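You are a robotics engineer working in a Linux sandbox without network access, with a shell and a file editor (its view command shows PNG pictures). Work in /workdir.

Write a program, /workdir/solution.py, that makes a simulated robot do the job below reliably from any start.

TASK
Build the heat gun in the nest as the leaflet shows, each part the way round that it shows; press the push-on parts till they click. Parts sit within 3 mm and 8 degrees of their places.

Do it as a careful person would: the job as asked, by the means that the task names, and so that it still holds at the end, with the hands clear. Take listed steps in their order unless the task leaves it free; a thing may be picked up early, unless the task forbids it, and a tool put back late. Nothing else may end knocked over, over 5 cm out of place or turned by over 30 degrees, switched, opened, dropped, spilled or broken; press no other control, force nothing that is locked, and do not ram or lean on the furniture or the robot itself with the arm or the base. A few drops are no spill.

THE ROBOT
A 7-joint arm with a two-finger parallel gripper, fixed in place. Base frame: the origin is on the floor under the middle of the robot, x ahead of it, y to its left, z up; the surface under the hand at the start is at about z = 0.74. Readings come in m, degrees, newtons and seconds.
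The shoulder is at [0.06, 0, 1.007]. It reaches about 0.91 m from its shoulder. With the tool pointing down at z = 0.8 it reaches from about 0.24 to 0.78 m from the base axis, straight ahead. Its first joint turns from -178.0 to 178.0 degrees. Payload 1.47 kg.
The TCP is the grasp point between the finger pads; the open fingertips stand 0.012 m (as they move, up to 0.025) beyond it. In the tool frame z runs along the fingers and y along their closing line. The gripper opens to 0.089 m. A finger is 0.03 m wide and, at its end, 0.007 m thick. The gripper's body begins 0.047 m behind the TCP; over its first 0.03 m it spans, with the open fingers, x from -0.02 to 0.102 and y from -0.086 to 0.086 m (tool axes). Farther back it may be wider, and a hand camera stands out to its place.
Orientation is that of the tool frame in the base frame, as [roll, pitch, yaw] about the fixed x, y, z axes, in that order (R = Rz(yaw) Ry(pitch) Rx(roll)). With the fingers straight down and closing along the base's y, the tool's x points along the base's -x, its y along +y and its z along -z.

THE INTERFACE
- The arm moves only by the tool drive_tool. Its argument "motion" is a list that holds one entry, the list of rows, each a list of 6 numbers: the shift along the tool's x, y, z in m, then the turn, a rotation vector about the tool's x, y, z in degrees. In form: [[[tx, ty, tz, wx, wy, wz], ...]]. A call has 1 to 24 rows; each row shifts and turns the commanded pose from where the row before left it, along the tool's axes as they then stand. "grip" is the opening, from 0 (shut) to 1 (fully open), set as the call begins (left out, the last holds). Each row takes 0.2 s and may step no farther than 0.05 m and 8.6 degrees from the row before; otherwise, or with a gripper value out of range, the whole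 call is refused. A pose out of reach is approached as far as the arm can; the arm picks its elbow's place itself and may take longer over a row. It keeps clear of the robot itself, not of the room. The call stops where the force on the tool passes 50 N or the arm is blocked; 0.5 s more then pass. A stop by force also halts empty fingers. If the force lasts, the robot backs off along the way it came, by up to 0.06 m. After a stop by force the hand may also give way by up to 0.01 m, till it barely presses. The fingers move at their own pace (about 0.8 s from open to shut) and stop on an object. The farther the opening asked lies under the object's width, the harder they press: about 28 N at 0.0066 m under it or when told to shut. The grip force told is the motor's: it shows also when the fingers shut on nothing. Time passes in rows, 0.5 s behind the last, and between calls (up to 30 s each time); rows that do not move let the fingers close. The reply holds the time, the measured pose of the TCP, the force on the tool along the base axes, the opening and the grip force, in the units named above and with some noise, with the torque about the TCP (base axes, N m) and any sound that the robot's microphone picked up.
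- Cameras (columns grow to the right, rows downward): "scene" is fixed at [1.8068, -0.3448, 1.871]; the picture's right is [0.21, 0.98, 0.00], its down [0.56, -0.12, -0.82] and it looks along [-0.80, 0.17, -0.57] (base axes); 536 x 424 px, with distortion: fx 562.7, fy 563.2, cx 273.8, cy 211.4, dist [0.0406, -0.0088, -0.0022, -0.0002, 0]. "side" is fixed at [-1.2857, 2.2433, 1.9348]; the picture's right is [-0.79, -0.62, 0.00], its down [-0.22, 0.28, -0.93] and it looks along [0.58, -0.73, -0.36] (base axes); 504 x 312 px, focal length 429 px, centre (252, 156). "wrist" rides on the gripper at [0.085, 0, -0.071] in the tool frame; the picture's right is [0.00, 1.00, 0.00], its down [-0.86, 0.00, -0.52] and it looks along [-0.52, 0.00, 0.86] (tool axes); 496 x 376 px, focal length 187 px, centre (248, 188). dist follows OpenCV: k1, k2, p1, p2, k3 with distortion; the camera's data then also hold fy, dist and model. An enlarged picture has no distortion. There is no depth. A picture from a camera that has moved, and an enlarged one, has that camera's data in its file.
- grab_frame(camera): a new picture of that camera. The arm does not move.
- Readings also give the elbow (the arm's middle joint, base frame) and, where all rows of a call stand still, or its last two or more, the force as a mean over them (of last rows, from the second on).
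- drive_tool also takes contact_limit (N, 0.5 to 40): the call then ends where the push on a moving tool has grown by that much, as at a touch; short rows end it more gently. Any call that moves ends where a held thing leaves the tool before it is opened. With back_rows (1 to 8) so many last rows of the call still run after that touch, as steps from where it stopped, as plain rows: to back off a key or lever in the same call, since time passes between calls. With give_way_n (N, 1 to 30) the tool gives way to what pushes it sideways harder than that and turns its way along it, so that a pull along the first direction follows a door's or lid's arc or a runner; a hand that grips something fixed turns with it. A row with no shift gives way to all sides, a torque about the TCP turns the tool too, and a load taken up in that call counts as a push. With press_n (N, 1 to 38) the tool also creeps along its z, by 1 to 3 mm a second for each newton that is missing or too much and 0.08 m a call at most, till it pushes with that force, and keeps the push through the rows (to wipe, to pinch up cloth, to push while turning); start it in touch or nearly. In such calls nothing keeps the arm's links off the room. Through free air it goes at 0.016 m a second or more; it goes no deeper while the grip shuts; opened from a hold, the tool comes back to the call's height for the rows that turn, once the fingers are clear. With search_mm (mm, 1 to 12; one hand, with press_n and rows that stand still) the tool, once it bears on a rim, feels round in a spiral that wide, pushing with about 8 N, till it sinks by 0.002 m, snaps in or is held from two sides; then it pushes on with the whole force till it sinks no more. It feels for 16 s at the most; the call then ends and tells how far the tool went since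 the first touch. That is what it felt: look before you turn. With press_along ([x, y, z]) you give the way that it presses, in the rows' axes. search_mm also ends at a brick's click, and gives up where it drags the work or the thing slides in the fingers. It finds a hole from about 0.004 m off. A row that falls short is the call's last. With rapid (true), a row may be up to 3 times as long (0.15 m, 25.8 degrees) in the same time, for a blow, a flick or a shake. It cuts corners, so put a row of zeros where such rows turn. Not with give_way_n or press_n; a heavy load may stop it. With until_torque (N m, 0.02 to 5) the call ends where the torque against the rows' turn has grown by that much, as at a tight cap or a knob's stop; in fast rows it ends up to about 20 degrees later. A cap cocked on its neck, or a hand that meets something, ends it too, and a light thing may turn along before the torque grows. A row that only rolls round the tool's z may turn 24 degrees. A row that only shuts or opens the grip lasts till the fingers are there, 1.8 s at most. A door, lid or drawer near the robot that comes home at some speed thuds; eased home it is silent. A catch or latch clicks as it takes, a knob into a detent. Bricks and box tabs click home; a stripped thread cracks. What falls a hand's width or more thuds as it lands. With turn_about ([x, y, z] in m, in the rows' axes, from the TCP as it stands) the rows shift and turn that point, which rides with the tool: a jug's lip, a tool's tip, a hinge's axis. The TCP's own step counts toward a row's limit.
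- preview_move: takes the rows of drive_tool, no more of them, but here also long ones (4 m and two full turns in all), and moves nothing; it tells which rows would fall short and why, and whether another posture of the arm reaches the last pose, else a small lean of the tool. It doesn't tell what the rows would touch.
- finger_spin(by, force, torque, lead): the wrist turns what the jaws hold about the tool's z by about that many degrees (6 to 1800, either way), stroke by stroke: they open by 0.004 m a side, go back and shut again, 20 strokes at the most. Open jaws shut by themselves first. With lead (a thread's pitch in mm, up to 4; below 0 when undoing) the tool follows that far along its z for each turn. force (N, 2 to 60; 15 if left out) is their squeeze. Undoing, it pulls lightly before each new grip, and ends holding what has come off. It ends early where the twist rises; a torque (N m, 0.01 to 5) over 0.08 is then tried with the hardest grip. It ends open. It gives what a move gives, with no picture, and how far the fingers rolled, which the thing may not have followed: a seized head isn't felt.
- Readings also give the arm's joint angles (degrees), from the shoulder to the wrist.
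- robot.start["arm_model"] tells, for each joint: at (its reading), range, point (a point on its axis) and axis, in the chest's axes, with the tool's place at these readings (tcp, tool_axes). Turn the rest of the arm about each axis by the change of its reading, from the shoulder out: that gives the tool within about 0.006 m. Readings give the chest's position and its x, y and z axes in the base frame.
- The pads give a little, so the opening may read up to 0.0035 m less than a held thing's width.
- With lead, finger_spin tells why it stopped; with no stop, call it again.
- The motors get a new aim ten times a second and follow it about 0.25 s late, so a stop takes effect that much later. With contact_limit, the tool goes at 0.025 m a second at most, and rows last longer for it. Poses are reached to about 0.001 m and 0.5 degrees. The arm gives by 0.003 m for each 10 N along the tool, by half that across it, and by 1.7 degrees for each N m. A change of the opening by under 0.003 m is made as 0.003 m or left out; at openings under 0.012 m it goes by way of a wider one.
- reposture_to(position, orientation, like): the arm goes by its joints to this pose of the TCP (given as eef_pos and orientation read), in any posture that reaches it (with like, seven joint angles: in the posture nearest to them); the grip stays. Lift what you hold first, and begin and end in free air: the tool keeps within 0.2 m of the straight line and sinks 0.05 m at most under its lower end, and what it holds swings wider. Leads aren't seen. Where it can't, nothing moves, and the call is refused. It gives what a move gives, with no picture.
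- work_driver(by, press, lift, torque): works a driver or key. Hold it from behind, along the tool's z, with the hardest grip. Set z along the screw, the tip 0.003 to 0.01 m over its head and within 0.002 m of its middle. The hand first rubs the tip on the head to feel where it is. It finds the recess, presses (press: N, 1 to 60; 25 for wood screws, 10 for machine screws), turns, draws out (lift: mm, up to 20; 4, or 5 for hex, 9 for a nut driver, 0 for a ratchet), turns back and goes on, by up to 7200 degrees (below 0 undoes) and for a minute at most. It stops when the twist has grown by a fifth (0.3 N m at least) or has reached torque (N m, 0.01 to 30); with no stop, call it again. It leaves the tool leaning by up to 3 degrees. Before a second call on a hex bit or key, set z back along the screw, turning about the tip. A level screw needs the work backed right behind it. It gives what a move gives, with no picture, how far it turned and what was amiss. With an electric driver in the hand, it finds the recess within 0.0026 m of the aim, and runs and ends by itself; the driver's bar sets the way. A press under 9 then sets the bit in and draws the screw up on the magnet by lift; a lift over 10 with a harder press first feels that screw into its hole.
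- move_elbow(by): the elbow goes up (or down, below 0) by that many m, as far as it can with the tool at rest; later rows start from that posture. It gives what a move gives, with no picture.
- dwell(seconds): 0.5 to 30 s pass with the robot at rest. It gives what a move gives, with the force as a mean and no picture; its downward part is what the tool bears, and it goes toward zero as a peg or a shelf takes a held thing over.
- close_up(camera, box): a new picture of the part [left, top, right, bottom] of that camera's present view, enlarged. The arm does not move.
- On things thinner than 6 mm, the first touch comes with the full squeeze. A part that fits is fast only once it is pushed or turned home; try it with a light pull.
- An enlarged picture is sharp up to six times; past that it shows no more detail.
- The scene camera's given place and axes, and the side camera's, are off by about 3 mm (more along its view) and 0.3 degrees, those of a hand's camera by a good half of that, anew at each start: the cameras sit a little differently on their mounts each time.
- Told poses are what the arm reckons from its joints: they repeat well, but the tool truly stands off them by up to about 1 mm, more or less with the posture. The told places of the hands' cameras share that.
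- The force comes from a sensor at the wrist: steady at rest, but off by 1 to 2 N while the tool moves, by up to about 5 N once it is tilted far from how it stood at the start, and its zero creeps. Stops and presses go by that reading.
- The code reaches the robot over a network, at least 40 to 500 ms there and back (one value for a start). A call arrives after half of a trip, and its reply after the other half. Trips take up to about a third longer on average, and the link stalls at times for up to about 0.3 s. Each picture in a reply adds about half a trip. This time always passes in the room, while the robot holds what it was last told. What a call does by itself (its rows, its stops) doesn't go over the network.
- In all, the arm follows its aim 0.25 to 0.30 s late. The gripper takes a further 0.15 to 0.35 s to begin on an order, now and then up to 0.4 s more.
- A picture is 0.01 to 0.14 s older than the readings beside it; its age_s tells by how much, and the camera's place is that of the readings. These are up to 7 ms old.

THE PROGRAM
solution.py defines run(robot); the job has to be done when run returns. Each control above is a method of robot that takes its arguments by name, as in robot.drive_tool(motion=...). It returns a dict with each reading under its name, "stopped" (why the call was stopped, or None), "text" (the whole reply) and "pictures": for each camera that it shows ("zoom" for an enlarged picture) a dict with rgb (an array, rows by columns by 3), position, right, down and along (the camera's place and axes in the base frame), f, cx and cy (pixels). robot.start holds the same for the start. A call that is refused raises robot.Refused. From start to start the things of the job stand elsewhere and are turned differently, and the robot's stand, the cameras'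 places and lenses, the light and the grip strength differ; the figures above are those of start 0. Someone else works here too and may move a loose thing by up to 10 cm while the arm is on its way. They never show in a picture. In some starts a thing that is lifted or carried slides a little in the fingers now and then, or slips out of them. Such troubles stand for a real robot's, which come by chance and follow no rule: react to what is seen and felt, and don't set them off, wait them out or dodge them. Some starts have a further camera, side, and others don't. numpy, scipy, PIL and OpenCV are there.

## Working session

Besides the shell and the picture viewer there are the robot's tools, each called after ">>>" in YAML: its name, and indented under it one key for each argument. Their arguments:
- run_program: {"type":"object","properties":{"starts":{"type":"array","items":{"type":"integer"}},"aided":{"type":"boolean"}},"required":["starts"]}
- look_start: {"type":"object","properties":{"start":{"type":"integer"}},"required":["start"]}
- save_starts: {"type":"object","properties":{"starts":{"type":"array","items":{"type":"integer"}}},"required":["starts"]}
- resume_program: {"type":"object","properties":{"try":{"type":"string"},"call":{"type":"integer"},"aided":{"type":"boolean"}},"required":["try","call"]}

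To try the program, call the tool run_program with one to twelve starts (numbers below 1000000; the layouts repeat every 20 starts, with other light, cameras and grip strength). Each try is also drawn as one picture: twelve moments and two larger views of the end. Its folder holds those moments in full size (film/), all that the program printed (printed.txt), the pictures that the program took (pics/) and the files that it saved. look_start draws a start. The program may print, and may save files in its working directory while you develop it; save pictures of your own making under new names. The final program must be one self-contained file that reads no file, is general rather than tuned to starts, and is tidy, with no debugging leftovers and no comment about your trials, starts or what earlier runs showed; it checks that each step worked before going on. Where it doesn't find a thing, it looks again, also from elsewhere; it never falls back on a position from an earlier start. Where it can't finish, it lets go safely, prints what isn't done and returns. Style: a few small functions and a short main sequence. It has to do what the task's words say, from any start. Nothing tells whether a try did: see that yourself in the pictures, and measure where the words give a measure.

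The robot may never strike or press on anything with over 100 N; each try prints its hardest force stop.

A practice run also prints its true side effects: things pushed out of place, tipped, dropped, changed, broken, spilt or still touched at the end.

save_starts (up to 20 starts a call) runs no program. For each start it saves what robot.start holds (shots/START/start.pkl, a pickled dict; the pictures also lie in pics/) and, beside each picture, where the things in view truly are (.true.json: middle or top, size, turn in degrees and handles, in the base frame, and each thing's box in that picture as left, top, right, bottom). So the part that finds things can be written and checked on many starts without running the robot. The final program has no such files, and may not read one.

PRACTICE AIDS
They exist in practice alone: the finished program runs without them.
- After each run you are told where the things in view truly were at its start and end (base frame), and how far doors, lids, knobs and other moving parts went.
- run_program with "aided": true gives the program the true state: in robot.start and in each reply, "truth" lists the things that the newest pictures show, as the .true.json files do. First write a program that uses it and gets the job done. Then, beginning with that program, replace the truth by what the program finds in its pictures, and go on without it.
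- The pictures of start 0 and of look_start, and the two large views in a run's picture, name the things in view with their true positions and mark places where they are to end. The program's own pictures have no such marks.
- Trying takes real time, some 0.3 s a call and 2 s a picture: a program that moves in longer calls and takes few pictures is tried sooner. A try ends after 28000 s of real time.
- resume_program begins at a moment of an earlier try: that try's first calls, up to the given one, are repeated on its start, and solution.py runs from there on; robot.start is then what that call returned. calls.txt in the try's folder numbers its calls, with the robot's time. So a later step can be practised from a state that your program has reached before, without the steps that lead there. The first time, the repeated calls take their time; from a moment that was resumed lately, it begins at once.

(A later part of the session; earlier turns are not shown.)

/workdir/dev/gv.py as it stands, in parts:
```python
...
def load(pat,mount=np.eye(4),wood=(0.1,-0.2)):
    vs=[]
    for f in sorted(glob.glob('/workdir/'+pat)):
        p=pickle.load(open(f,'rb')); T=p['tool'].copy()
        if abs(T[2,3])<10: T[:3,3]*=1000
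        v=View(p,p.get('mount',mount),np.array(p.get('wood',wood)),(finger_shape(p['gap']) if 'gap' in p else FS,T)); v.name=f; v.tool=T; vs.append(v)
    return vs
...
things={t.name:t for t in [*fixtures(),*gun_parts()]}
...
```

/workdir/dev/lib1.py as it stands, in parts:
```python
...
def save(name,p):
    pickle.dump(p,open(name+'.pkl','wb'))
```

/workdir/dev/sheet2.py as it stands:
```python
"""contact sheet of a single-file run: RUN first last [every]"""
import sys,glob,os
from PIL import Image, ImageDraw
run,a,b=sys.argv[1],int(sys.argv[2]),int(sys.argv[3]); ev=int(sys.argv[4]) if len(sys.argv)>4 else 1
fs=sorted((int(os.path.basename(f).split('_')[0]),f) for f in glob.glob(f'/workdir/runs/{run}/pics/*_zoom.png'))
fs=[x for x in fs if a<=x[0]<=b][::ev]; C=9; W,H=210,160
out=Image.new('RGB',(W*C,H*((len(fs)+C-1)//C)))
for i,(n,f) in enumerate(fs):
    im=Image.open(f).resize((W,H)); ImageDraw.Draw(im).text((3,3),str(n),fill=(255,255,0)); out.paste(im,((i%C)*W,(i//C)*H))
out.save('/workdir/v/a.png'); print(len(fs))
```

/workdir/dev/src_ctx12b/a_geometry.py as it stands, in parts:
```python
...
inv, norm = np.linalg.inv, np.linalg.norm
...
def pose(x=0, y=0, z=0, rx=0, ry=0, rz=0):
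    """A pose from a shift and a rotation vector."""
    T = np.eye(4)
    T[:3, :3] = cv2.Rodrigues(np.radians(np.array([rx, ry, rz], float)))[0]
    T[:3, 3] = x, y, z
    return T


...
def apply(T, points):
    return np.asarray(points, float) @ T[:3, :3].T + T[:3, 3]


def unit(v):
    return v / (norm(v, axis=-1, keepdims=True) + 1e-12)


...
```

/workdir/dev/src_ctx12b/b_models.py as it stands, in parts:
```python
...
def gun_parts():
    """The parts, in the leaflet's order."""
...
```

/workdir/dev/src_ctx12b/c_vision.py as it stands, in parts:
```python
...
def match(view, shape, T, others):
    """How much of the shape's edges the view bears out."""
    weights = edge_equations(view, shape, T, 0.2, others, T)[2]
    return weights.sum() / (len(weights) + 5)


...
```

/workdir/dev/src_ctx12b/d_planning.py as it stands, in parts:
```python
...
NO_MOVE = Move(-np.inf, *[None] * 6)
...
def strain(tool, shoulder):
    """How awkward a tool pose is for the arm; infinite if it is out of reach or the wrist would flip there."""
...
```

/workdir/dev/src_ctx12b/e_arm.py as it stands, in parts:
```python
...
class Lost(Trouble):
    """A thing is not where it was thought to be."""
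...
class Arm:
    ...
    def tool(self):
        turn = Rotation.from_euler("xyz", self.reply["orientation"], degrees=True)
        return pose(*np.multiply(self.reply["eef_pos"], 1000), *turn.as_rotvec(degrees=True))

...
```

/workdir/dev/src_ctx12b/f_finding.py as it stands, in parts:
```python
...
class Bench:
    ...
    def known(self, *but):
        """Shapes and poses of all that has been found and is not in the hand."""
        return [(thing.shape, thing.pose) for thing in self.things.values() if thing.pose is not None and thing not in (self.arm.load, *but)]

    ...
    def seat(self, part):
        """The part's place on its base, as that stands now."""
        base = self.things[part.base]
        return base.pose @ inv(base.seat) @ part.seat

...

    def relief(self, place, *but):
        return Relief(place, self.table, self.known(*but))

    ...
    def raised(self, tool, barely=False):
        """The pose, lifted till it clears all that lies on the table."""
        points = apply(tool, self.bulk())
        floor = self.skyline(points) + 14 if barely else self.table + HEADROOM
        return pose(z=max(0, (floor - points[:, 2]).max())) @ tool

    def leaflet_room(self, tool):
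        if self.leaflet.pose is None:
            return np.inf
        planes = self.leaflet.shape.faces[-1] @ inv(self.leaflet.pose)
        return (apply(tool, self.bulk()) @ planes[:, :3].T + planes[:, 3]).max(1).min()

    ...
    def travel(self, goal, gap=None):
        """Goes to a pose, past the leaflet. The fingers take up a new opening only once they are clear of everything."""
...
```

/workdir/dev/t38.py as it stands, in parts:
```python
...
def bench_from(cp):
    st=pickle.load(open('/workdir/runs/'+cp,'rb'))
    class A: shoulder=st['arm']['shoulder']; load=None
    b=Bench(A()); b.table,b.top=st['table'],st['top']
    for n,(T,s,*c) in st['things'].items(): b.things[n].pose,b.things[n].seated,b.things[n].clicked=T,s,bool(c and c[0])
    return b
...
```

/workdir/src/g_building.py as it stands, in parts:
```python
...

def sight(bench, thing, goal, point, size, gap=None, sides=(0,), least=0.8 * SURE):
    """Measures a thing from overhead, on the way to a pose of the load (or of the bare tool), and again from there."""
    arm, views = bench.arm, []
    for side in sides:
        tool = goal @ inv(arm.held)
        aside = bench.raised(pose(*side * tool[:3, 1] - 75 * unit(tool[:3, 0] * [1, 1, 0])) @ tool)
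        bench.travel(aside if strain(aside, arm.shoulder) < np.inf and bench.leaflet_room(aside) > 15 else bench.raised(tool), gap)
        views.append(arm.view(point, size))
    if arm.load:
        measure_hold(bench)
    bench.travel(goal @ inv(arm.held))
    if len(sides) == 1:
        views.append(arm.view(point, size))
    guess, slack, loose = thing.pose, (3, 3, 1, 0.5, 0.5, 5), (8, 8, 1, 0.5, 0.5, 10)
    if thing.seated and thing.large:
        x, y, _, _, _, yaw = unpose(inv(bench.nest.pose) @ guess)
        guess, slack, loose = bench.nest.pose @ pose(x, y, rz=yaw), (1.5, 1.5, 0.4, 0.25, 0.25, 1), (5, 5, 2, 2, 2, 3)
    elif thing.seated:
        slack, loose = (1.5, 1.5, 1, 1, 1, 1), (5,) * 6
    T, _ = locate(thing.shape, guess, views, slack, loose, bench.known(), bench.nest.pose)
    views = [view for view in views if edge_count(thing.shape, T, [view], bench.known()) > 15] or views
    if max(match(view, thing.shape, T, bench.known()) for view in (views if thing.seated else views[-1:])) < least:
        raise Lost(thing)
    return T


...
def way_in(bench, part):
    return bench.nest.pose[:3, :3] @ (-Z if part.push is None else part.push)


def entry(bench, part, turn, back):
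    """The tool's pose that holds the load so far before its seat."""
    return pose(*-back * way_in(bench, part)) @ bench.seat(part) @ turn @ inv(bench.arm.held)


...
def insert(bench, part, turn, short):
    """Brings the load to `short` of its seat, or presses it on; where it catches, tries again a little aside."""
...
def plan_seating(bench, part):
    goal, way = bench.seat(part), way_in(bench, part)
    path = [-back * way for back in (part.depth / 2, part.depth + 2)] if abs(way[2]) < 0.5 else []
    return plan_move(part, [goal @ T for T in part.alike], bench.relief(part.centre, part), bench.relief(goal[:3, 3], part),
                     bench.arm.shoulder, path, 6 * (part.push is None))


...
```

```bash
cd /workdir; python - <<'EOF'
import glob,os
fs=sorted(int(os.path.basename(f).split('_')[0]) for f in glob.glob('runs/062_start127/pics/*_zoom.png'))
print(len(fs), fs[-1], [n for n in fs if 600<n<800])
EOF
python dev/sheet2.py 062_start127 640 790 1
```

```text
417 1061 [602, 604, 606, 608, 610, 612, 614, 616, 618, 620, 622, 629, 646, 648, 655, 657, 660, 662, 673, 675, 676, 678, 688, 690, 692, 694, 704, 706, 707, 714, 719, 721, 723, 725, 728, 730, 732, 734, 736, 738, 740, 742, 744, 747, 749, 751, 753, 755, 757, 759, 761, 764, 766, 768, 770, 773, 774, 775, 776, 778, 779, 780, 781, 783, 784, 785, 786, 788, 789, 790, 791, 793, 794, 795, 796, 798, 799]
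58
```

View /workdir/v/a.png

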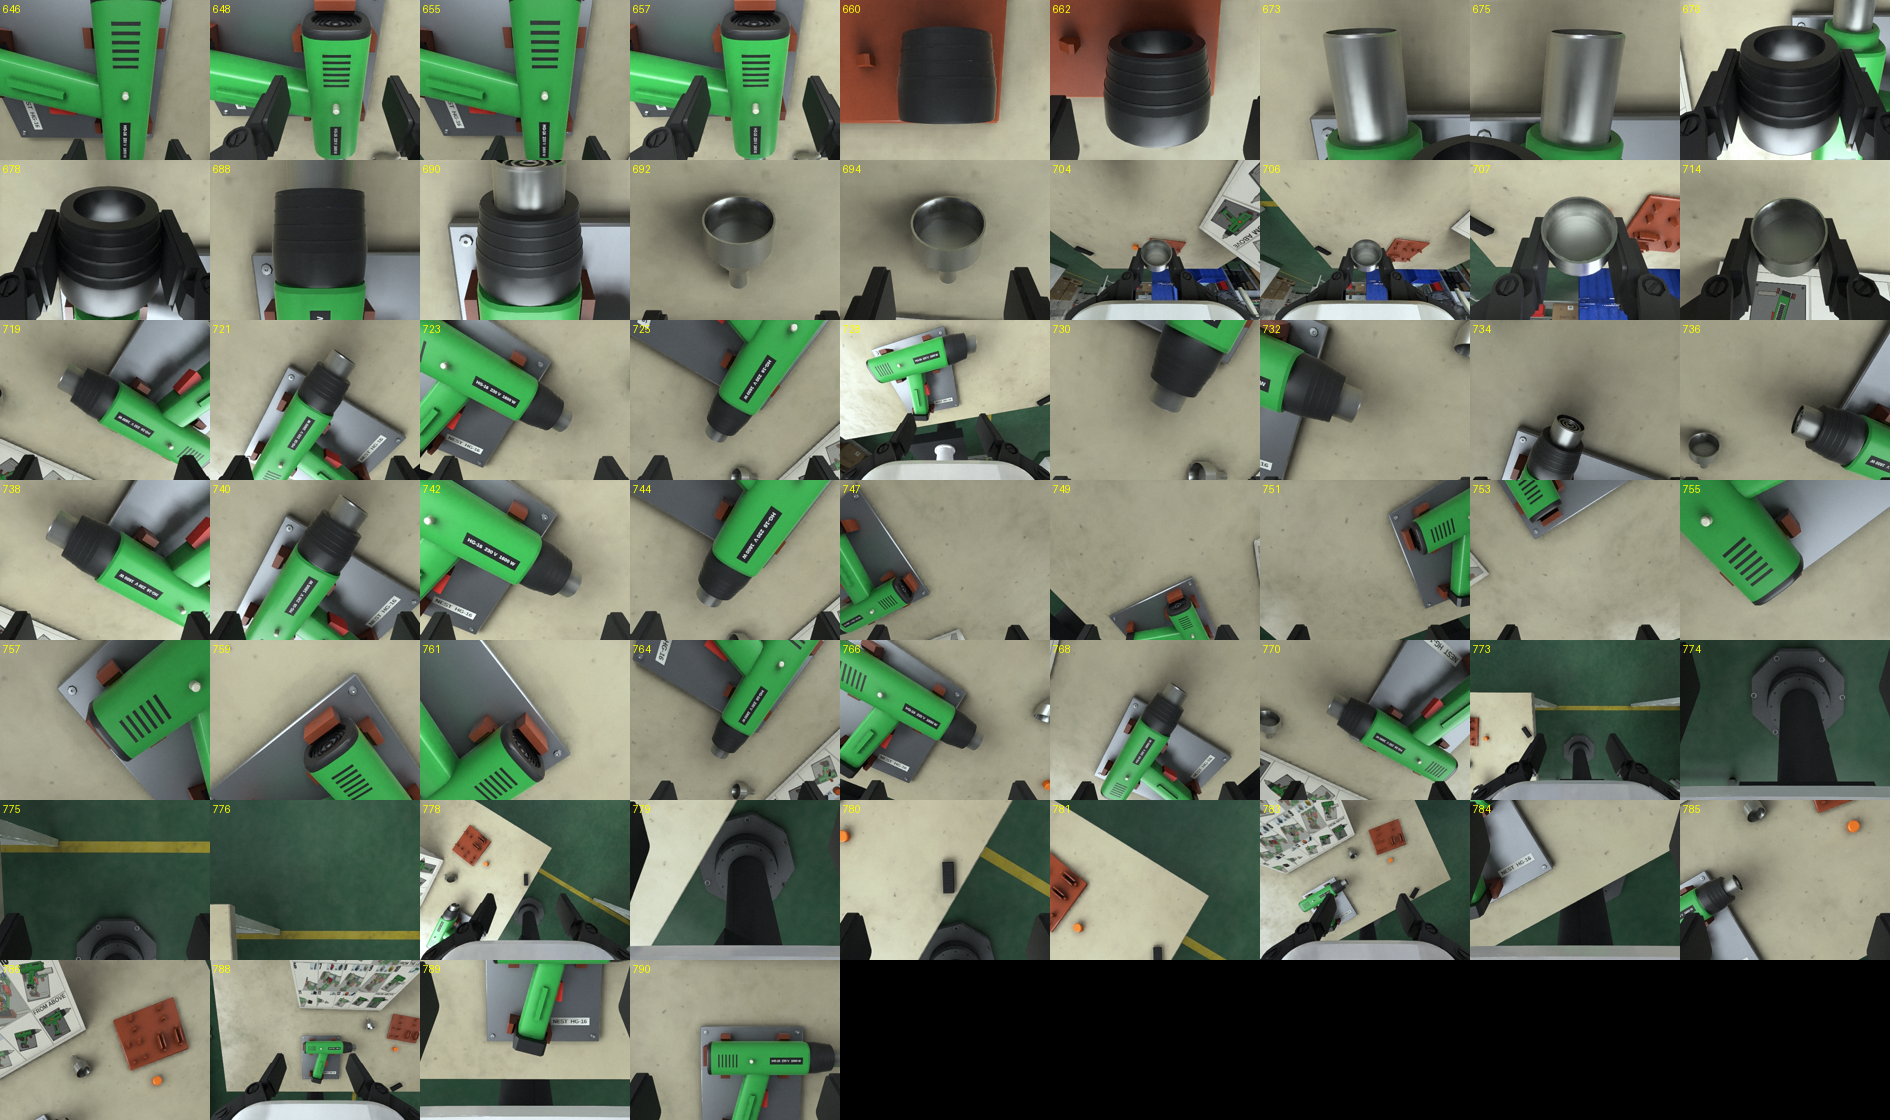

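```bash
cd /workdir; cp -r src dev/src_ctx12c; python - <<'EOF'
def sub(p,old,new):
    s=open(p).read(); assert s.count(old)==1,old
    open(p,'w').write(s.replace(old,new))
g='src/g_building.py'
sub(g,'''def sight(bench, thing, goal,''','''def viewpoint(bench, tool, point, side):
    """A raised pose near the tool's and so far to its side, with the camera as nearly over the point as keeps that in the picture."""
    arm, ahead = bench.arm, unit(tool[:3, 0] * [1, 1, 0])
    for shift in range(-75, 126, 25):
        T = bench.raised(pose(*side * tool[:3, 1] + shift * ahead) @ tool)
        _, down, along = apply(inv(T @ arm.camera), point)
        if -down < 0.8 * along and strain(T, arm.shoulder) < np.inf and bench.leaflet_room(T) > 15:
            return T
    return bench.raised(tool)


def sight(bench, thing, goal,''')
sub(g,'''        tool = goal @ inv(arm.held)
        aside = bench.raised(pose(*side * tool[:3, 1] - 75 * unit(tool[:3, 0] * [1, 1, 0])) @ tool)
        bench.travel(aside if strain(aside, arm.shoulder) < np.inf and bench.leaflet_room(aside) > 15 else bench.raised(tool), gap)
''','''        bench.travel(viewpoint(bench, goal @ inv(arm.held), point, side), gap)
''')
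sub(g,'''    if max(match(view, thing.shape, T, bench.known()) for view in (views if thing.seated else views[-1:])) < least:
        raise Lost(thing)
    return T
''','''    if max(match(view, thing.shape, T, bench.known()) for view in (views if thing.seated else views[-1:])) >= least:
        return T
    if bench.shut_in(thing):
        return bench.seat(thing)
    raise Lost(thing)
''')
sub('src/f_finding.py','''    def relief(self, place, *but):''','''    def shut_in(self, thing):
        """Whether the closed housing holds a thing, which is then mostly hidden but can't have left its seat."""
        return thing in self.inner[1:] and self.things["upper half"].done

    def relief(self, place, *but):''')
EOF
grep -n "def done" -A4 src/b_models.py; grep -n '"nozzle"\|"shield"' -A2 src/b_models.py | cut -c1-200; cat dev/t42.py | head -50
```

```text
122:    def done(self):
123-        return self.seated and (self.push is None or self.clicked)
124-
125-    def tilt(self, T, U):
126-        """The angle between the sides that are up in two poses."""
207:        Part("nozzle", "plain", Shape(lathe((19.8, 0), (19.8, 18), (6, 39.5)), lathe((6, 39.5), (5.7, 54)), *rings(0, 18.7)),
208-             pose(222, ry=90), [round_hold(19.8, 0, 18)], [X - 0.4 * Z, Z], 19, ROUND, -X, "heater"),
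209-        Part("knob", "red", Shape(lathe((11.05, 0), (11.05, 12.7), (9.7, 14)), *rings(0, 3.3)), pose(75.2, z=29.2), [round_hold(11, 0, 13)],
"""turning chains from every stable rest in real layouts, with memory"""
from t38 import *
names=[p.name for p in gun_parts()]; rng=np.random.default_rng(int(sys.argv[1][-2:]))
run=sys.argv[1]
for prev,name in zip(['survey']+names,names):
    if sys.argv[2:] and name not in sys.argv[2:]: continue
    b=bench_from(f'{run}/cp_{prev.replace(" ","_")}.pkl'); p=b.things[name]; p.origin=p.pose; home=p.pose
    for r,n in stable(p):
        if n<14 or p.large and r[2,2]<.9: continue
        p.pose=home; sp=list(islice(b.free_spots(p),3)) or [np.r_[p.centre[:2],b.table]]; spot=sp[int(rng.integers(len(sp)))]; p.laid=[]
        out=f'{name} up{r[2,:3].round(1)} {n/4:.0f}%:'
        p.pose=pose(*spot,rz=rng.uniform(0,360))@pose(*-apply(r,p.shape.centre)[:2])@r
        for k in range(8):
            m=plan_seating(b,p); u=plan_turning(b,p,24) if m.merit<1 else NO_MOVE
            if m.merit>u.merit: out+=f' seat m{m.merit:.1f}'; break
            if u is NO_MOVE: out+=' NO PICK'; break
            before=p.pose; p.pose=pose(*apply(u.goal,p.shape.centre)[:2],b.table)@settled(p.shape,u.goal); p.laid.append((before,p.pose))
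            out+=f' ->{p.pose[2,:3].round(1)} m{u.merit:.0f}'
        else: out+=' LOOP!!!'
        print(k,out.replace('  ',' '),flush=True)
```

```bash
cd /workdir; python -c "import sys; sys.path.insert(0,'dev'); import mk, gun"; sed -n 1,30p dev/t38.py | cut -c1-220; ls runs/046_start82/*.pkl | head -20 | tr '\n' ' '
cat > dev/t43.py <<'EOF'
"""old against new viewpoints"""
from t38 import *
names=[p.name for p in gun_parts()]; rng=np.random.default_rng(1)
def ang(b,T,point):
    r,d,a=apply(inv(T@b.arm.camera),point); return round(float(np.degrees(np.arctan2(-d,a)))), round(float(np.degrees(np.arctan2(r,a))))
def old(b,tool,side):
    aside=b.raised(pose(*side*tool[:3,1]-75*unit(tool[:3,0]*[1,1,0]))@tool)
    return aside if strain(aside,b.arm.shoulder)<np.inf and b.leaflet_room(aside)>15 else b.raised(tool)
def cmp(b,tag,tool,point,side=0,always=False):
    o,n=old(b,tool,side),viewpoint(b,tool,point,side)
    if always or not np.allclose(o,n): return f' {tag}: {ang(b,o,point)}->{ang(b,n,point)} moved {norm((o-n)[:3,3]):.0f} strain {strain(n,b.arm.shoulder):.1f};'
    return ''
for run in sys.argv[1:]:
    for prev,name in zip(['survey']+names,names):
        b=bench_from(f'{run}/cp_{prev.replace(" ","_")}.pkl'); p=b.things[name]; home=p.pose
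        if not hasattr(b.arm,'camera'): b.arm.camera=pose(85,0,-71)@np.array([[0,-.857,-.515,0],[1,0,0,0],[0,-.515,.857,0],[0,0,0,1]])
        for k in range(4 if name=='nozzle' else 1):
            if k: p.pose=pose(*apply(home,p.shape.centre),rz=rng.uniform(0,360))@pose(*-apply(home,p.shape.centre))@home
            b.arm.load=None; b.arm.held=pose()
            m=plan_seating(b,p)
            if m is NO_MOVE: continue
            out=cmp(b,'take',pose(z=40)@m.source@m.grasp,p.centre)
            b.arm.load=p; b.arm.held=inv(m.grasp); turn=inv(b.seat(p))@m.goal; way=way_in(b,p)
            tool=pose(z=6 if way[2]<-.5 else 45)@entry(b,p,turn,p.depth+2)
            if p.base=='heater': out+=cmp(b,'heater',tool,apply(b.things['heater'].pose,105*Z),60,name=='nozzle')
            elif name!='upper half': out+=cmp(b,'base',tool,apply(b.seat(p),p.shape.centre)+12*way)
            if out: print(run,name,out,flush=True)
EOF
cd dev && timeout 560 python t43.py 046_start82 046_start67 046_start85 2>&1 | tail -40
```

```text
"""turning chains in real layouts"""
from gv import *
import sys,gun,pickle
from t28 import stable
def bench_from(cp):
    st=pickle.load(open('/workdir/runs/'+cp,'rb'))
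    class A: shoulder=st['arm']['shoulder']; load=None
    b=Bench(A()); b.table,b.top=st['table'],st['top']
    for n,(T,s,*c) in st['things'].items(): b.things[n].pose,b.things[n].seated,b.things[n].clicked=T,s,bool(c and c[0])
    return b
if __name__=='__main__':
    b=bench_from('046_start82/cp_air_grille.pkl'); p=b.things['trigger']; p.origin=p.pose
    for r,n in stable(p):
        if n<8: continue
        p.pose=pose(474,66,b.table,rz=37)@pose(*-apply(r,p.shape.centre)[:2])@r
        m=plan_seating(b,p); print(f'up{r[2,:3].round(2)} {n/4:.0f}% seat merit {m.merit:.1f} w{m.width}')
        if m.merit>1: continue
        here=b.relief(p.centre,p); sh=b.arm.shoulder
        for spot in islice(b.free_spots(p),1):
            there,swept=b.relief(spot,p),bearing(spot-sh)-bearing(p.centre-sh)
            for cost,poses,yaws in ways_to_lay(p,24):
                mv=plan_move(p,[pose(*spot,rz=swept+y)@T for T in poses for y in yaws],here,there,sh)
                print('   ',spot.round(),f'cost {cost:.1f}',len(poses),poses and settled(p.shape,poses[0])[2,:3].round(1),f'merit {mv.merit:.1f} w{mv.width}',flush=True)
runs/046_start82/cp_air_grille.pkl runs/046_start82/cp_air_grille_2.pkl runs/046_start82/cp_board.pkl runs/046_start82/cp_board_2.pkl runs/046_start82/cp_capacitor.pkl runs/046_start82/cp_capacitor_2.pkl runs/046_start82/cp_cutout.pkl runs/046_start82/cp_cutout_2.pkl runs/046_start82/cp_fan_wheel.pkl runs/046_start82/cp_fan_wheel_2.pkl runs/046_start82/cp_grip_pad.pkl runs/046_start82/cp_grip_pad_2.pkl runs/046_start82/cp_heat_shield.pkl runs/046_start82/cp_heat_shield_2.pkl runs/046_start82/cp_heater.pkl runs/046_start82/cp_heater_2.pkl runs/046_start82/cp_inlet.pkl runs/046_start82/cp_inlet_2.pkl runs/046_start82/cp_knob.pkl runs/046_start82/cp_knob_2.pkl Traceback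 (most recent call last):
  File "/workdir/dev/t43.py", line 22, in <module>
    out=cmp(b,'take',pose(z=40)@m.source@m.grasp,p.centre)
  File "/workdir/dev/t43.py", line 10, in cmp
    o,n=old(b,tool,side),viewpoint(b,tool,point,side)
        ~~~^^^^^^^^^^^^^
  File "/workdir/dev/t43.py", line 7, in old
    aside=b.raised(pose(*side*tool[:3,1]-75*unit(tool[:3,0]*[1,1,0]))@tool)
  File "/workdir/dev/gun.py", line 1105, in raised
    points = apply(tool, self.bulk())
                         ~~~~~~~~~^^
  File "/workdir/dev/gun.py", line 1091, in bulk
    return np.concatenate([hand(self.arm.gap), *load])
                                ^^^^^^^^^^^^
AttributeError: 'A' object has no attribute 'gap'
```

```bash
cd /workdir/dev; sed -i 's/b.arm.load=None; b.arm.held=pose()/b.arm.load=None; b.arm.held=pose(); b.arm.gap=50/' t43.py; timeout 560 python t43.py 046_start82 046_start67 046_start85 2>&1 | tail -40
```

```text
046_start82 lower half  take: (43, 0)->(35, 0) moved 25 strain 0.0; base: (43, 0)->(35, 0) moved 25 strain 0.1;
046_start82 motor  base: (69, 0)->(35, 0) moved 100 strain 3.8;
046_start82 upper half  take: (40, 12)->(32, 11) moved 25 strain 0.0;
046_start82 nozzle  heater: (49, -32)->(29, -25) moved 50 strain 0.9;
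046_start82 nozzle  take: (40, 0)->(31, 0) moved 25 strain 1.4; heater: (13, -21)->(13, -21) moved 0 strain 0.3;
046_start82 nozzle  heater: (49, -32)->(29, -25) moved 50 strain 0.9;
046_start82 nozzle  take: (40, 0)->(31, 0) moved 25 strain 1.6; heater: (13, -21)->(13, -21) moved 0 strain 0.3;
046_start67 lower half  take: (43, 0)->(35, 0) moved 25 strain 0.1; base: (42, 0)->(35, 0) moved 25 strain 0.0;
046_start67 motor  take: (42, 0)->(33, 0) moved 25 strain 1.8;
046_start67 nozzle  heater: (4, -19)->(4, -19) moved 0 strain 1.4;
046_start67 nozzle  heater: (4, -19)->(4, -19) moved 0 strain 1.4;
046_start67 nozzle  heater: (42, -26)->(33, -24) moved 25 strain 0.4;
046_start67 nozzle  heater: (49, -32)->(39, -28) moved 25 strain 0.9;
046_start85 lower half  take: (43, 0)->(35, 0) moved 25 strain 0.0; base: (42, 0)->(35, 0) moved 25 strain 0.1;
046_start85 motor  base: (69, 0)->(36, 0) moved 100 strain 4.3;
046_start85 upper half  take: (49, -1)->(34, -1) moved 50 strain 0.5;
046_start85 nozzle  heater: (0, -17)->(0, -17) moved 0 strain 2.0;
046_start85 nozzle  heater: (36, -22)->(36, -22) moved 0 strain 1.0;
046_start85 nozzle  heater: (30, -19)->(30, -19) moved 0 strain 1.8;
```

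```bash
cd /workdir; cat src/*.py > solution.py; python -m py_compile solution.py && cp solution.py dev/final_063.py; diff dev/final_060.py solution.py; df -h /workdir | tail -1
```

```text
1080a1081,1084
>     def shut_in(self, thing):
>         """Whether the closed housing holds a thing, which is then mostly hidden but can't have left its seat."""
>         return thing in self.inner[1:] and self.things["upper half"].done
> 
1321a1326,1336
> def viewpoint(bench, tool, point, side):
>     """A raised pose near the tool's and so far to its side, with the camera as nearly over the point as keeps that in the picture."""
>     arm, ahead = bench.arm, unit(tool[:3, 0] * [1, 1, 0])
>     for shift in range(-75, 126, 25):
>         T = bench.raised(pose(*side * tool[:3, 1] + shift * ahead) @ tool)
>         _, down, along = apply(inv(T @ arm.camera), point)
>         if -down < 0.8 * along and strain(T, arm.shoulder) < np.inf and bench.leaflet_room(T) > 15:
>             return T
>     return bench.raised(tool)
> 
> 
1326,1328c1341
<         tool = goal @ inv(arm.held)
<         aside = bench.raised(pose(*side * tool[:3, 1] - 75 * unit(tool[:3, 0] * [1, 1, 0])) @ tool)
<         bench.travel(aside if strain(aside, arm.shoulder) < np.inf and bench.leaflet_room(aside) > 15 else bench.raised(tool), gap)
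---
>         bench.travel(viewpoint(bench, goal @ inv(arm.held), point, side), gap)
1343,1345c1356,1360
<     if max(match(view, thing.shape, T, bench.known()) for view in (views if thing.seated else views[-1:])) < least:
<         raise Lost(thing)
<     return T
---
>     if max(match(view, thing.shape, T, bench.known()) for view in (views if thing.seated else views[-1:])) >= least:
>         return T
>     if bench.shut_in(thing):
>         return bench.seat(thing)
>     raise Lost(thing)
/dev/vda        252G   29G   54G  35% /
```

>>> run_program:
  starts: [127,136,137,138,139,140,147,149]

```text
start 127: the program ran to its end; ended at 1586 s after 728 calls; force stops 0; side effects: none; picture: runs/063_start127/film.png
truly, at the start (base frame, m): lower housing half middle [0.415, -0.279, 0.758], turned -86.0 degrees; air grille middle [0.624, -0.487, 0.774], turned -8.0 degrees; vane ring middle [0.617, -0.53, 0.774], turned -11.0 degrees; heater cartridge middle [0.692, -0.481, 0.772], turned -15.0 degrees; fan motor middle [0.6, -0.212, 0.767], turned -28.0 degrees; ceramic cutout middle [0.34, 0.017, 0.754], turned -11.0 degrees; trigger switch middle [0.697, 0.182, 0.754], turned -53.0 degrees; speed board middle [0.506, 0.104, 0.754], turned -177.0 degrees; block capacitor middle [0.424, 0.121, 0.754], turned -12.0 degrees; mains inlet middle [0.605, 0.172, 0.755], turned 1.0 degrees; trigger middle [0.68, 0.076, 0.751], turned 169.0 degrees; fan wheel middle [0.583, -0.289, 0.748], turned -73.0 degrees; upper housing half middle [0.505, 0.387, 0.759], turned -115.0 degrees; heat shield middle [0.635, -0.421, 0.778], turned -99.0 degrees; spot nozzle middle [0.682, -0.278, 0.755], turned 95.0 degrees; grip pad middle [0.325, -0.468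, 0.745], turned 47.0 degrees
truly, at the end (base frame, m): lower housing half middle [0.495, -0.045, 0.783], turned -90.0 degrees; air grille middle [0.566, 0.043, 0.793], turned -180.0 degrees; trigger middle [0.494, -0.045, 0.793], turned -105.0 degrees; upper housing half middle [0.495, -0.045, 0.813], turned -90.0 degrees; heat shield middle [0.566, -0.147, 0.793], turned 41.0 degrees; spot nozzle middle [0.565, -0.2, 0.792], turned -1.0 degrees; grip pad middle [0.478, -0.023, 0.819], turned 90.0 degrees; heat knob middle [0.566, -0.026, 0.83], turned -23.0 degrees; leaflet middle [0.851, -0.131, 0.873], turned -92.0 degrees

start 136: the program ran to its end; ended at 1454 s after 702 calls; force stops 0; side effects: none; picture: runs/063_start136/film.png
truly, at the start (base frame, m): lower housing half middle [0.372, -0.125, 0.758], turned -96.0 degrees; air grille middle [0.629, -0.262, 0.774], turned -25.0 degrees; vane ring middle [0.609, -0.302, 0.774], turned -28.0 degrees; heater cartridge middle [0.696, -0.277, 0.772], turned -32.0 degrees; fan motor middle [0.285, -0.272, 0.767], turned 9.0 degrees; ceramic cutout middle [0.377, 0.297, 0.754], turned 59.0 degrees; trigger switch middle [0.312, 0.359, 0.754], turned 132.0 degrees; speed board middle [0.573, 0.295, 0.754], turned 112.0 degrees; block capacitor middle [0.475, 0.558, 0.754], turned 105.0 degrees; mains inlet middle [0.62, 0.103, 0.755], turned 144.0 degrees; trigger middle [0.26, 0.124, 0.751], turned -40.0 degrees; fan wheel middle [0.539, -0.073, 0.748], turned -145.0 degrees; upper housing half middle [0.485, 0.424, 0.759], turned -90.0 degrees; heat shield middle [0.659, -0.202, 0.778], turned -116.0 degrees; spot nozzle middle [0.477, -0.281, 0.755], turned -67.0 degrees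; grip pad middle [0.324, -0.348, 0.745], turned -108.0 degrees
truly, at the end (base frame, m): lower housing half middle [0.444, 0.105, 0.783], turned -90.0 degrees; trigger middle [0.442, 0.104, 0.793], turned -101.0 degrees; upper housing half middle [0.444, 0.105, 0.813], turned -90.0 degrees; heat shield middle [0.514, 0.002, 0.793], turned 155.0 degrees; spot nozzle middle [0.514, -0.05, 0.792], turned 0.0 degrees; grip pad middle [0.426, 0.127, 0.819], turned -90.0 degrees; heat knob middle [0.514, 0.124, 0.83], turned 131.0 degrees; leaflet middle [0.793, 0.159, 0.873], turned -91.0 degrees

start 137: the program ran to its end; ended at 1604 s after 764 calls; force stops 0; side effects: none; picture: runs/063_start137/film.png
truly, at the start (base frame, m): lower housing half middle [0.416, -0.12, 0.758], turned -92.0 degrees; air grille middle [0.63, -0.32, 0.774], turned 10.0 degrees; vane ring middle [0.637, -0.363, 0.774], turned 6.0 degrees; heater cartridge middle [0.693, -0.294, 0.772], turned 3.0 degrees; fan motor middle [0.67, 0.072, 0.767], turned 52.0 degrees; ceramic cutout middle [0.329, 0.309, 0.754], turned 172.0 degrees; trigger switch middle [0.395, 0.399, 0.754], turned -75.0 degrees; speed board middle [0.327, 0.042, 0.754], turned -155.0 degrees; block capacitor middle [0.392, 0.451, 0.754], turned -127.0 degrees; mains inlet middle [0.475, 0.274, 0.755], turned 112.0 degrees; trigger middle [0.679, 0.168, 0.751], turned -27.0 degrees; fan wheel middle [0.394, -0.397, 0.748], turned 121.0 degrees; upper housing half middle [0.575, 0.463, 0.759], turned 140.0 degrees; heat shield middle [0.621, -0.253, 0.778], turned -81.0 degrees; spot nozzle middle [0.435, -0.325, 0.755], turned 21.0 degrees; grip pad middle [0.512, -0.433, 0.745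], turned -164.0 degrees
truly, at the end (base frame, m): lower housing half middle [0.494, 0.104, 0.783], turned -90.0 degrees; air grille middle [0.566, 0.192, 0.793], turned -178.0 degrees; trigger middle [0.492, 0.103, 0.793], turned -103.0 degrees; upper housing half middle [0.494, 0.104, 0.813], turned -90.0 degrees; heat shield middle [0.565, 0.002, 0.793], turned 108.0 degrees; spot nozzle middle [0.565, -0.051, 0.792], turned 0.0 degrees; grip pad middle [0.477, 0.126, 0.819], turned -90.0 degrees; heat knob middle [0.565, 0.124, 0.83], turned 115.0 degrees; leaflet middle [0.853, 0.052, 0.873], turned -81.0 degrees

start 138: the program ran to its end; ended at 1500 s after 715 calls; force stops 0; side effects: none; picture: runs/063_start138/film.png
truly, at the start (base frame, m): lower housing half middle [0.402, -0.16, 0.758], turned -88.0 degrees; air grille middle [0.612, -0.322, 0.774], turned 14.0 degrees; vane ring middle [0.621, -0.365, 0.774], turned 11.0 degrees; heater cartridge middle [0.672, -0.291, 0.772], turned 7.0 degrees; fan motor middle [0.624, -0.04, 0.767], turned -5.0 degrees; ceramic cutout middle [0.391, 0.287, 0.754], turned 101.0 degrees; trigger switch middle [0.38, 0.212, 0.754], turned 102.0 degrees; speed board middle [0.612, 0.174, 0.754], turned 164.0 degrees; block capacitor middle [0.501, 0.255, 0.754], turned -179.0 degrees; mains inlet middle [0.318, 0.376, 0.755], turned -174.0 degrees; trigger middle [0.308, -0.02, 0.751], turned -78.0 degrees; fan wheel middle [0.303, -0.331, 0.748], turned 24.0 degrees; upper housing half middle [0.565, 0.411, 0.759], turned 160.0 degrees; heat shield middle [0.597, -0.257, 0.778], turned -77.0 degrees; spot nozzle middle [0.436, -0.36, 0.755], turned 174.0 degrees; grip pad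 middle [0.337, -0.453, 0.745], turned 44.0 degrees
truly, at the end (base frame, m): lower housing half middle [0.444, 0.054, 0.783], turned -90.0 degrees; trigger middle [0.442, 0.054, 0.793], turned -105.0 degrees; upper housing half middle [0.444, 0.054, 0.813], turned -90.0 degrees; heat shield middle [0.514, -0.048, 0.793], turned 69.0 degrees; spot nozzle middle [0.513, -0.102, 0.792], turned -1.0 degrees; grip pad middle [0.427, 0.076, 0.819], turned 90.0 degrees; heat knob middle [0.515, 0.073, 0.83], turned 128.0 degrees; leaflet middle [0.789, 0.05, 0.873], turned -86.0 degrees

start 139: the program ran to its end; ended at 1722 s after 739 calls; force stops 0; side effects: none; picture: runs/063_start139/film.png
truly, at the start (base frame, m): lower housing half middle [0.467, -0.098, 0.758], turned -91.0 degrees; air grille middle [0.648, -0.291, 0.774], turned 1.0 degrees; vane ring middle [0.648, -0.335, 0.774], turned -2.0 degrees; heater cartridge middle [0.714, -0.274, 0.772], turned -5.0 degrees; fan motor middle [0.847, -0.172, 0.767], turned -49.0 degrees; ceramic cutout middle [0.448, 0.299, 0.754], turned -7.0 degrees; trigger switch middle [0.418, 0.456, 0.754], turned -24.0 degrees; speed board middle [0.705, 0.24, 0.754], turned -116.0 degrees; block capacitor middle [0.495, 0.436, 0.754], turned 41.0 degrees; mains inlet middle [0.618, 0.273, 0.755], turned -164.0 degrees; trigger middle [0.507, 0.328, 0.751], turned -131.0 degrees; fan wheel middle [0.668, -0.054, 0.748], turned -136.0 degrees; upper housing half middle [0.714, 0.484, 0.759], turned 96.0 degrees; heat shield middle [0.648, -0.224, 0.778], turned -90.0 degrees; spot nozzle middle [0.546, -0.343, 0.755], turned 133.0 degrees; grip pad middle [0.425, -0.302, 0.745], turned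 -111.0 degrees
truly, at the end (base frame, m): lower housing half middle [0.544, 0.104, 0.783], turned -90.0 degrees; air grille middle [0.614, 0.192, 0.793], turned -2.0 degrees; vane ring middle [0.615, 0.099, 0.793], turned 180.0 degrees; heater cartridge middle [0.614, 0.021, 0.794], turned 9.0 degrees; ceramic cutout middle [0.573, 0.113, 0.792], turned -106.0 degrees; trigger switch middle [0.55, 0.128, 0.792], turned 75.0 degrees; speed board middle [0.512, 0.13, 0.792], turned -105.0 degrees; block capacitor middle [0.484, 0.138, 0.792], turned -105.0 degrees; mains inlet middle [0.463, 0.144, 0.793], turned -106.0 degrees; trigger middle [0.542, 0.103, 0.793], turned -103.0 degrees; fan wheel middle [0.615, 0.159, 0.793], turned 180.0 degrees; upper housing half middle [0.544, 0.104, 0.813], turned -90.0 degrees; heat shield middle [0.613, 0.001, 0.793], turned 94.0 degrees; spot nozzle middle [0.612, -0.053, 0.792], turned -1.0 degrees; grip pad middle [0.526, 0.126, 0.819], turned -90.0 degrees; heat knob middle [0.614, 0.123, 0.83], turned -112.0 degrees
Mishap with the lower half: the lower half is not where it was.

start 140: the program ran to its end; ended at 1475 s after 723 calls; force stops 0; side effects: none; picture: runs/063_start140/film.png
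truly, at the start (base frame, m): lower housing half middle [0.522, -0.114, 0.758], turned 105.0 degrees; air grille middle [0.54, -0.386, 0.774], turned 5.0 degrees; vane ring middle [0.543, -0.43, 0.774], turned 2.0 degrees; heater cartridge middle [0.605, -0.365, 0.772], turned -2.0 degrees; fan motor middle [0.318, -0.278, 0.767], turned 133.0 degrees; ceramic cutout middle [0.484, 0.225, 0.754], turned 78.0 degrees; trigger switch middle [0.374, 0.495, 0.754], turned -2.0 degrees; speed board middle [0.299, 0.216, 0.754], turned 143.0 degrees; block capacitor middle [0.276, 0.432, 0.754], turned -7.0 degrees; mains inlet middle [0.441, 0.203, 0.755], turned 95.0 degrees; trigger middle [0.284, 0.05, 0.751], turned 57.0 degrees; fan wheel middle [0.318, -0.189, 0.748], turned -149.0 degrees; upper housing half middle [0.538, 0.389, 0.759], turned 109.0 degrees; heat shield middle [0.536, -0.319, 0.778], turned -86.0 degrees; spot nozzle middle [0.446, -0.515, 0.755], turned -49.0 degrees; grip pad middle [0.399, -0.367, 0.745], turned -49.0 degrees
truly, at the end (base frame, m): lower housing half middle [0.446, 0.054, 0.783], turned -90.0 degrees; air grille middle [0.516, 0.142, 0.793], turned -179.0 degrees; heater cartridge middle [0.516, -0.028, 0.794], turned 7.0 degrees; trigger middle [0.444, 0.053, 0.793], turned -102.0 degrees; fan wheel middle [0.516, 0.11, 0.793], turned -180.0 degrees; upper housing half middle [0.446, 0.054, 0.813], turned -90.0 degrees; heat shield middle [0.516, -0.049, 0.793], turned 105.0 degrees; spot nozzle middle [0.516, -0.102, 0.792], turned 0.0 degrees; grip pad middle [0.428, 0.076, 0.819], turned 90.0 degrees; heat knob middle [0.516, 0.073, 0.83], turned -125.0 degrees; leaflet middle [0.795, -0.025, 0.873], turned -87.0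 degrees

start 147: the program ran to its end; ended at 280 s after 170 calls; force stops 0; side effects: none; picture: runs/063_start147/film.png
truly, at the start (base frame, m): lower housing half middle [0.415, -0.279, 0.758], turned -86.0 degrees; air grille middle [0.624, -0.487, 0.774], turned -8.0 degrees; vane ring middle [0.617, -0.53, 0.774], turned -11.0 degrees; heater cartridge middle [0.692, -0.481, 0.772], turned -15.0 degrees; fan motor middle [0.6, -0.212, 0.767], turned -28.0 degrees; ceramic cutout middle [0.34, 0.017, 0.754], turned -11.0 degrees; trigger switch middle [0.697, 0.182, 0.754], turned -53.0 degrees; speed board middle [0.506, 0.104, 0.754], turned -177.0 degrees; block capacitor middle [0.424, 0.121, 0.754], turned -12.0 degrees; mains inlet middle [0.605, 0.172, 0.755], turned 1.0 degrees; trigger middle [0.68, 0.076, 0.751], turned 169.0 degrees; fan wheel middle [0.583, -0.289, 0.748], turned -73.0 degrees; upper housing half middle [0.505, 0.387, 0.759], turned -115.0 degrees; heat shield middle [0.635, -0.421, 0.778], turned -99.0 degrees; spot nozzle middle [0.682, -0.278, 0.755], turned 95.0 degrees; grip pad middle [0.325, -0.468, 0.745], turned 47.0 degrees
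truly, at the end (base frame, m): lower housing half middle [0.415, -0.279, 0.758], turned -86.0 degrees; air grille middle [0.624, -0.487, 0.774], turned -8.0 degrees; vane ring middle [0.617, -0.53, 0.774], turned -11.0 degrees; heater cartridge middle [0.692, -0.481, 0.772], turned -15.0 degrees; fan motor middle [0.6, -0.212, 0.767], turned -28.0 degrees; ceramic cutout middle [0.34, 0.017, 0.754], turned -11.0 degrees; trigger switch middle [0.697, 0.182, 0.754], turned -53.0 degrees; speed board middle [0.506, 0.104, 0.754], turned -177.0 degrees; block capacitor middle [0.424, 0.121, 0.754], turned -12.0 degrees; mains inlet middle [0.605, 0.172, 0.755], turned 1.0 degrees; trigger middle [0.68, 0.076, 0.751], turned 169.0 degrees; fan wheel middle [0.583, -0.289, 0.748], turned -73.0 degrees; upper housing half middle [0.505, 0.387, 0.759], turned -115.0 degrees; heat shield middle [0.635, -0.421, 0.778], turned -99.0 degrees; spot nozzle middle [0.682, -0.278, 0.755], turned 95.0 degrees; grip pad middle [0.325, -0.468, 0.745], turned 47.0 degrees
Stopped: not found: capacitor. Not fitted: lower half, heater, vane ring, motor, fan wheel, air grille, trigger, switch, board, cutout, inlet, capacitor, upper half, heat shield, nozzle, knob, grip pad

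start 149: the program ran to its end; ended at 1616 s after 712 calls; force stops 0; side effects: none; picture: runs/063_start149/film.png
truly, at the start (base frame, m): lower housing half middle [0.387, -0.228, 0.758], turned -91.0 degrees; heater cartridge middle [0.63, -0.39, 0.772], turned -9.0 degrees; fan motor middle [0.531, -0.215, 0.767], turned -126.0 degrees; ceramic cutout middle [0.39, 0.162, 0.754], turned 6.0 degrees; trigger switch middle [0.624, 0.004, 0.754], turned 144.0 degrees; speed board middle [0.291, 0.342, 0.754], turned 4.0 degrees; block capacitor middle [0.537, 0.131, 0.754], turned -170.0 degrees; mains inlet middle [0.442, 0.152, 0.755], turned 52.0 degrees; trigger middle [0.262, 0.094, 0.751], turned 98.0 degrees; fan wheel middle [0.622, -0.137, 0.748], turned 67.0 degrees; upper housing half middle [0.546, 0.346, 0.759], turned 73.0 degrees; heat shield middle [0.567, -0.336, 0.778], turned -93.0 degrees; heat knob middle [0.569, -0.269, 0.747], turned 149.0 degrees
truly, at the end (base frame, m): lower housing half middle [0.444, 0.005, 0.783], turned -90.0 degrees; trigger middle [0.443, 0.004, 0.793], turned -103.0 degrees; upper housing half middle [0.444, 0.004, 0.813], turned -90.0 degrees; heat shield middle [0.514, -0.098, 0.793], turned 93.0 degrees; spot nozzle middle [0.514, -0.151, 0.792], turned 0.0 degrees; grip pad middle [0.427, 0.027, 0.819], turned 90.0 degrees; heat knob middle [0.515, 0.024, 0.83], turned 179.0 degrees; leaflet middle [0.795, -0.081, 0.873], turned -94.0 degrees
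Mishap with the trigger: the trigger is not where it was.
```

```bash
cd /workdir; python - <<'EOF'
import glob,os,json,numpy as np
from PIL import Image, ImageDraw
P=np.array([0.424,0.121,0.754]); sel=[]
for f in sorted(glob.glob('runs/063_start147/pics/*_zoom.json')):
    j=json.load(open(f)); d=P-np.array(j['position']); z=d@j['along']
    u,v=j['cx']+j['f']*(d@j['right'])/z, j['cy']+j['f']*(d@j['down'])/z
    im=Image.open(f[:-4]+'png')
    if z>0 and 0<u<im.width and 0<v<im.height: sel.append((os.path.basename(f)[:3],im,u,v,j['f']/z/1000))
print([(n,round(s,2)) for n,_,_,_,s in sel])
sel=[s for s in sel if s[4]>0.8][:15]
out=Image.new('RGB',(330*5,250*3))
for i,(n,im,u,v,s) in enumerate(sel):
    im=im.convert('RGB'); D=ImageDraw.Draw(im); D.ellipse([u-30*s,v-30*s,u+30*s,v+30*s],outline=(255,0,255)); im=im.resize((330,250)); ImageDraw.Draw(im).text((3,3),n,fill=(255,0,0)); out.paste(im,((i%5)*330,(i//5)*250))
out.save('v/a.png')
EOF
sed -n '/def tint/,/^def /p' src/c_vision.py | head -50; sed -n '/^def wood_colour/,/^def recognise/p' src/c_vision.py
```

```text
[('009', np.float64(0.4)), ('015', np.float64(0.42)), ('021', np.float64(0.43)), ('022', np.float64(1.31)), ('026', np.float64(0.43)), ('027', np.float64(1.31)), ('028', np.float64(1.13)), ('032', np.float64(0.42)), ('037', np.float64(0.41)), ('050', np.float64(1.3)), ('057', np.float64(0.79)), ('059', np.float64(1.56)), ('063', np.float64(1.36)), ('097', np.float64(3.25)), ('106', np.float64(0.41)), ('111', np.float64(0.43)), ('112', np.float64(1.3)), ('117', np.float64(0.43)), ('118', np.float64(1.32)), ('119', np.float64(1.14)), ('122', np.float64(0.42)), ('128', np.float64(0.41)), ('147', np.float64(2.97)), ('149', np.float64(0.41)), ('154', np.float64(0.43)), ('160', np.float64(0.43)), ('161', np.float64(1.32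)), ('162', np.float64(1.14)), ('165', np.float64(0.43)), ('166', np.float64(1.3)), ('170', np.float64(0.42)), ('190', np.float64(3.07)), ('194', np.float64(1.32))]
    def tint(self, colour):
        """The pixels of a colour; "table" for the table's own (paler where it is overexposed), "plain" for other greys and whites."""
        hue, brightness = chroma(self.rgb), np.minimum(self.rgb[..., 2:], 1.1 * np.percentile(self.rgb[..., 2], 85))
        red, blue = hue[..., 0] - self.wood[0] + 0.05, hue[..., 1] - self.wood[1] - 0.13
        wood = np.minimum((brightness + 4) * np.exp(np.insert(self.wood, 1, 0) - self.wood[1]) - 4, 254)
        table = norm(hue - chroma(wood), axis=2) < 0.05
        plain = ~table & (np.abs(red) < 0.2) & (np.abs(blue + 0.05) < 0.3)
        gx, gy, level = self.shading()
        light = (level[..., 1] - 25) / np.percentile(self.rgb[..., 1], 90)
        smooth = norm(np.hypot(gx, gy) / level, axis=2) < 0.04 + 3 * self.grain
        masks = {"table": table & smooth & (light > 0.3), "plain": plain, "paper": plain, "mixed": ~table & (red < 0.2),
                 "dark": (light < np.where(table, 0.3, 0.55)) & (np.abs(red) < 0.35), "green": (red < -0.35) & (blue < -0.2),
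                 "blue": blue > 0.25, "red": red > 0.45, "brown": red > 0.3, "yellow": (blue < -0.6) & (red > -0.05) & (red < 0.45)}
        return masks[colour].astype(np.float32)

    def silhouette(self, shape, T):
        mask = np.zeros(self.rgb.shape[:2], np.uint8)
        for solid in placed(T, *shape.solids):
            uv = np.clip(self.project(solid), -9000, 9000).round().astype(np.int32)
            if (apply(inv(self.camera), solid)[:, 2] > 0).any():
                cv2.fillConvexPoly(mask, cv2.convexHull(uv), 1)
        return mask

    def seen(self, shape, T, others=(), most=900):
        """The shape's edge points that show in this picture, and their edges' normals there."""
        p, t = shape.outline(apply(inv(T), self.eye))
        p, t = apply(T, p), t @ T[:3, :3].T
        keep = np.flatnonzero(self.inside(self.project(p)))
        keep = keep[::len(keep) // most + 1]
        for other, U in [self.fingers, *[entry for entry in (*self.load, *others) if entry[0] is not shape], (shape, T)]:
            if len(keep):
                keep = keep[~other.hides(apply(inv(U), p[keep]), apply(inv(U), self.eye))]
        p, t = p[keep], t[keep]
        return p, unit(self.project(p + 0.1 * t) - self.project(p))[:, ::-1] * [1, -1]

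    def shows(self, shape, T):
        return self.inside(self.project(apply(T, shape.edges[::9, 0]))).any()

    def edge_offsets(self, uv, normal, sigma):
        """How far along each normal the picture's nearest edge lies (pixels), and how sure that is."""
        steps = np.arange(-int(2.5 * sigma) - 2, int(2.5 * sigma) + 3.0)
        line = uv[:, None] + steps[:, None] * normal[:, None]
        *slopes, level = self.shading()
        level = np.maximum(sample(level, uv[:, None]), 25)
        gx, gy = (sample(slope, line) / level for slope in slopes)
        nx, ny = normal[:, 0, None, None], normal[:, 1, None, None]
        g = np.maximum(norm(gx * nx + gy * ny, axis=2) - norm(gx * ny - gy * nx, axis=2), 0)
        left, mid, right = g[:, :-2], g[:, 1:-1], g[:, 2:]
        peak = (mid > left) & (mid >= right)
        at = steps[1:-1] + peak * 0.5 * (right - left) / np.maximum(2 * mid - left - right, 1e-9)
def wood_colour(views):
    """The chroma of the table top: the commonest among the pale, warm pixels."""
    colours = np.concatenate([chroma(view.rgb)[::6, ::6][(view.rgb[::6, ::6, 1] > 90) & (view.rgb[::6, ::6, 0] < 250)] for view in views])
    colour = np.median(colours[colours[:, 0] > colours[:, 1] + 0.08], axis=0)
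    for radius in 0.1, 0.05, 0.03:
        colour = np.median(colours[norm(colours - colour, axis=1) < radius], axis=0)
    return colour


def grown(mask, radius):
    """A mask of ground cells, widened by a radius, or narrowed if that is negative."""
    if radius < 0:
        return ~grown(~mask, -radius)
    return cv2.distanceTransform((~mask).astype(np.uint8), cv2.DIST_L2, 5) * GROUND[0, 0] <= radius


def ground(views, level, known, colour=None):
    """The ground cells that any view shows, past the known things, in a colour or at all."""
    cells = False
    for view in views:
        hidden = sum(view.silhouette(*entry) for entry in [*known, view.fingers])
        rim = 2 * int(5 * view.f / (view.eye[2] - level)) + 3
        shown = (cv2.dilate(hidden, np.ones((rim, rim))) == 0) * (view.tint(colour) if colour else np.float32(1))
        to_pixels = (view.projection @ pose(z=level) @ GROUND)[:, [0, 1, 3]]
        cells |= cv2.warpPerspective(shown, to_pixels, (800, 1000), flags=cv2.INTER_LINEAR | cv2.WARP_INVERSE_MAP) > 0.7
    return cells


def table_top(views, level):
    """The ground cells within the table's outline."""
    bare = grown(grown(ground(views, level, [], "table"), -15), 15)
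    return cv2.fillConvexPoly(np.zeros(bare.shape, np.uint8), cv2.convexHull(cv2.findNonZero(bare.astype(np.uint8))), 1) > 0


def unknown_cells(views, level, known):
    """The ground cells, amid the bare table, that something unknown covers in all views."""
    bare = grown(grown(ground(views, level, known, "table"), -6), 6)
    return grown(grown(bare, 70), -74) & ground(views, level, known) & ~bare


def patches(cells, level):
    """The middles and radii of the solid patches among some ground cells, the largest first."""
    count, labels = cv2.connectedComponents(grown(grown(cells, -5), 5).astype(np.uint8))
    found = [apply(pose(z=level) @ GROUND, np.c_[np.argwhere(labels == i)[:, ::-1], np.zeros((labels == i).sum())]) for i in range(1, count)]
    return [(p.mean(0), norm(p - p.mean(0), axis=1).max()) for p in sorted(found, key=len, reverse=True) if len(p) > 25]
```

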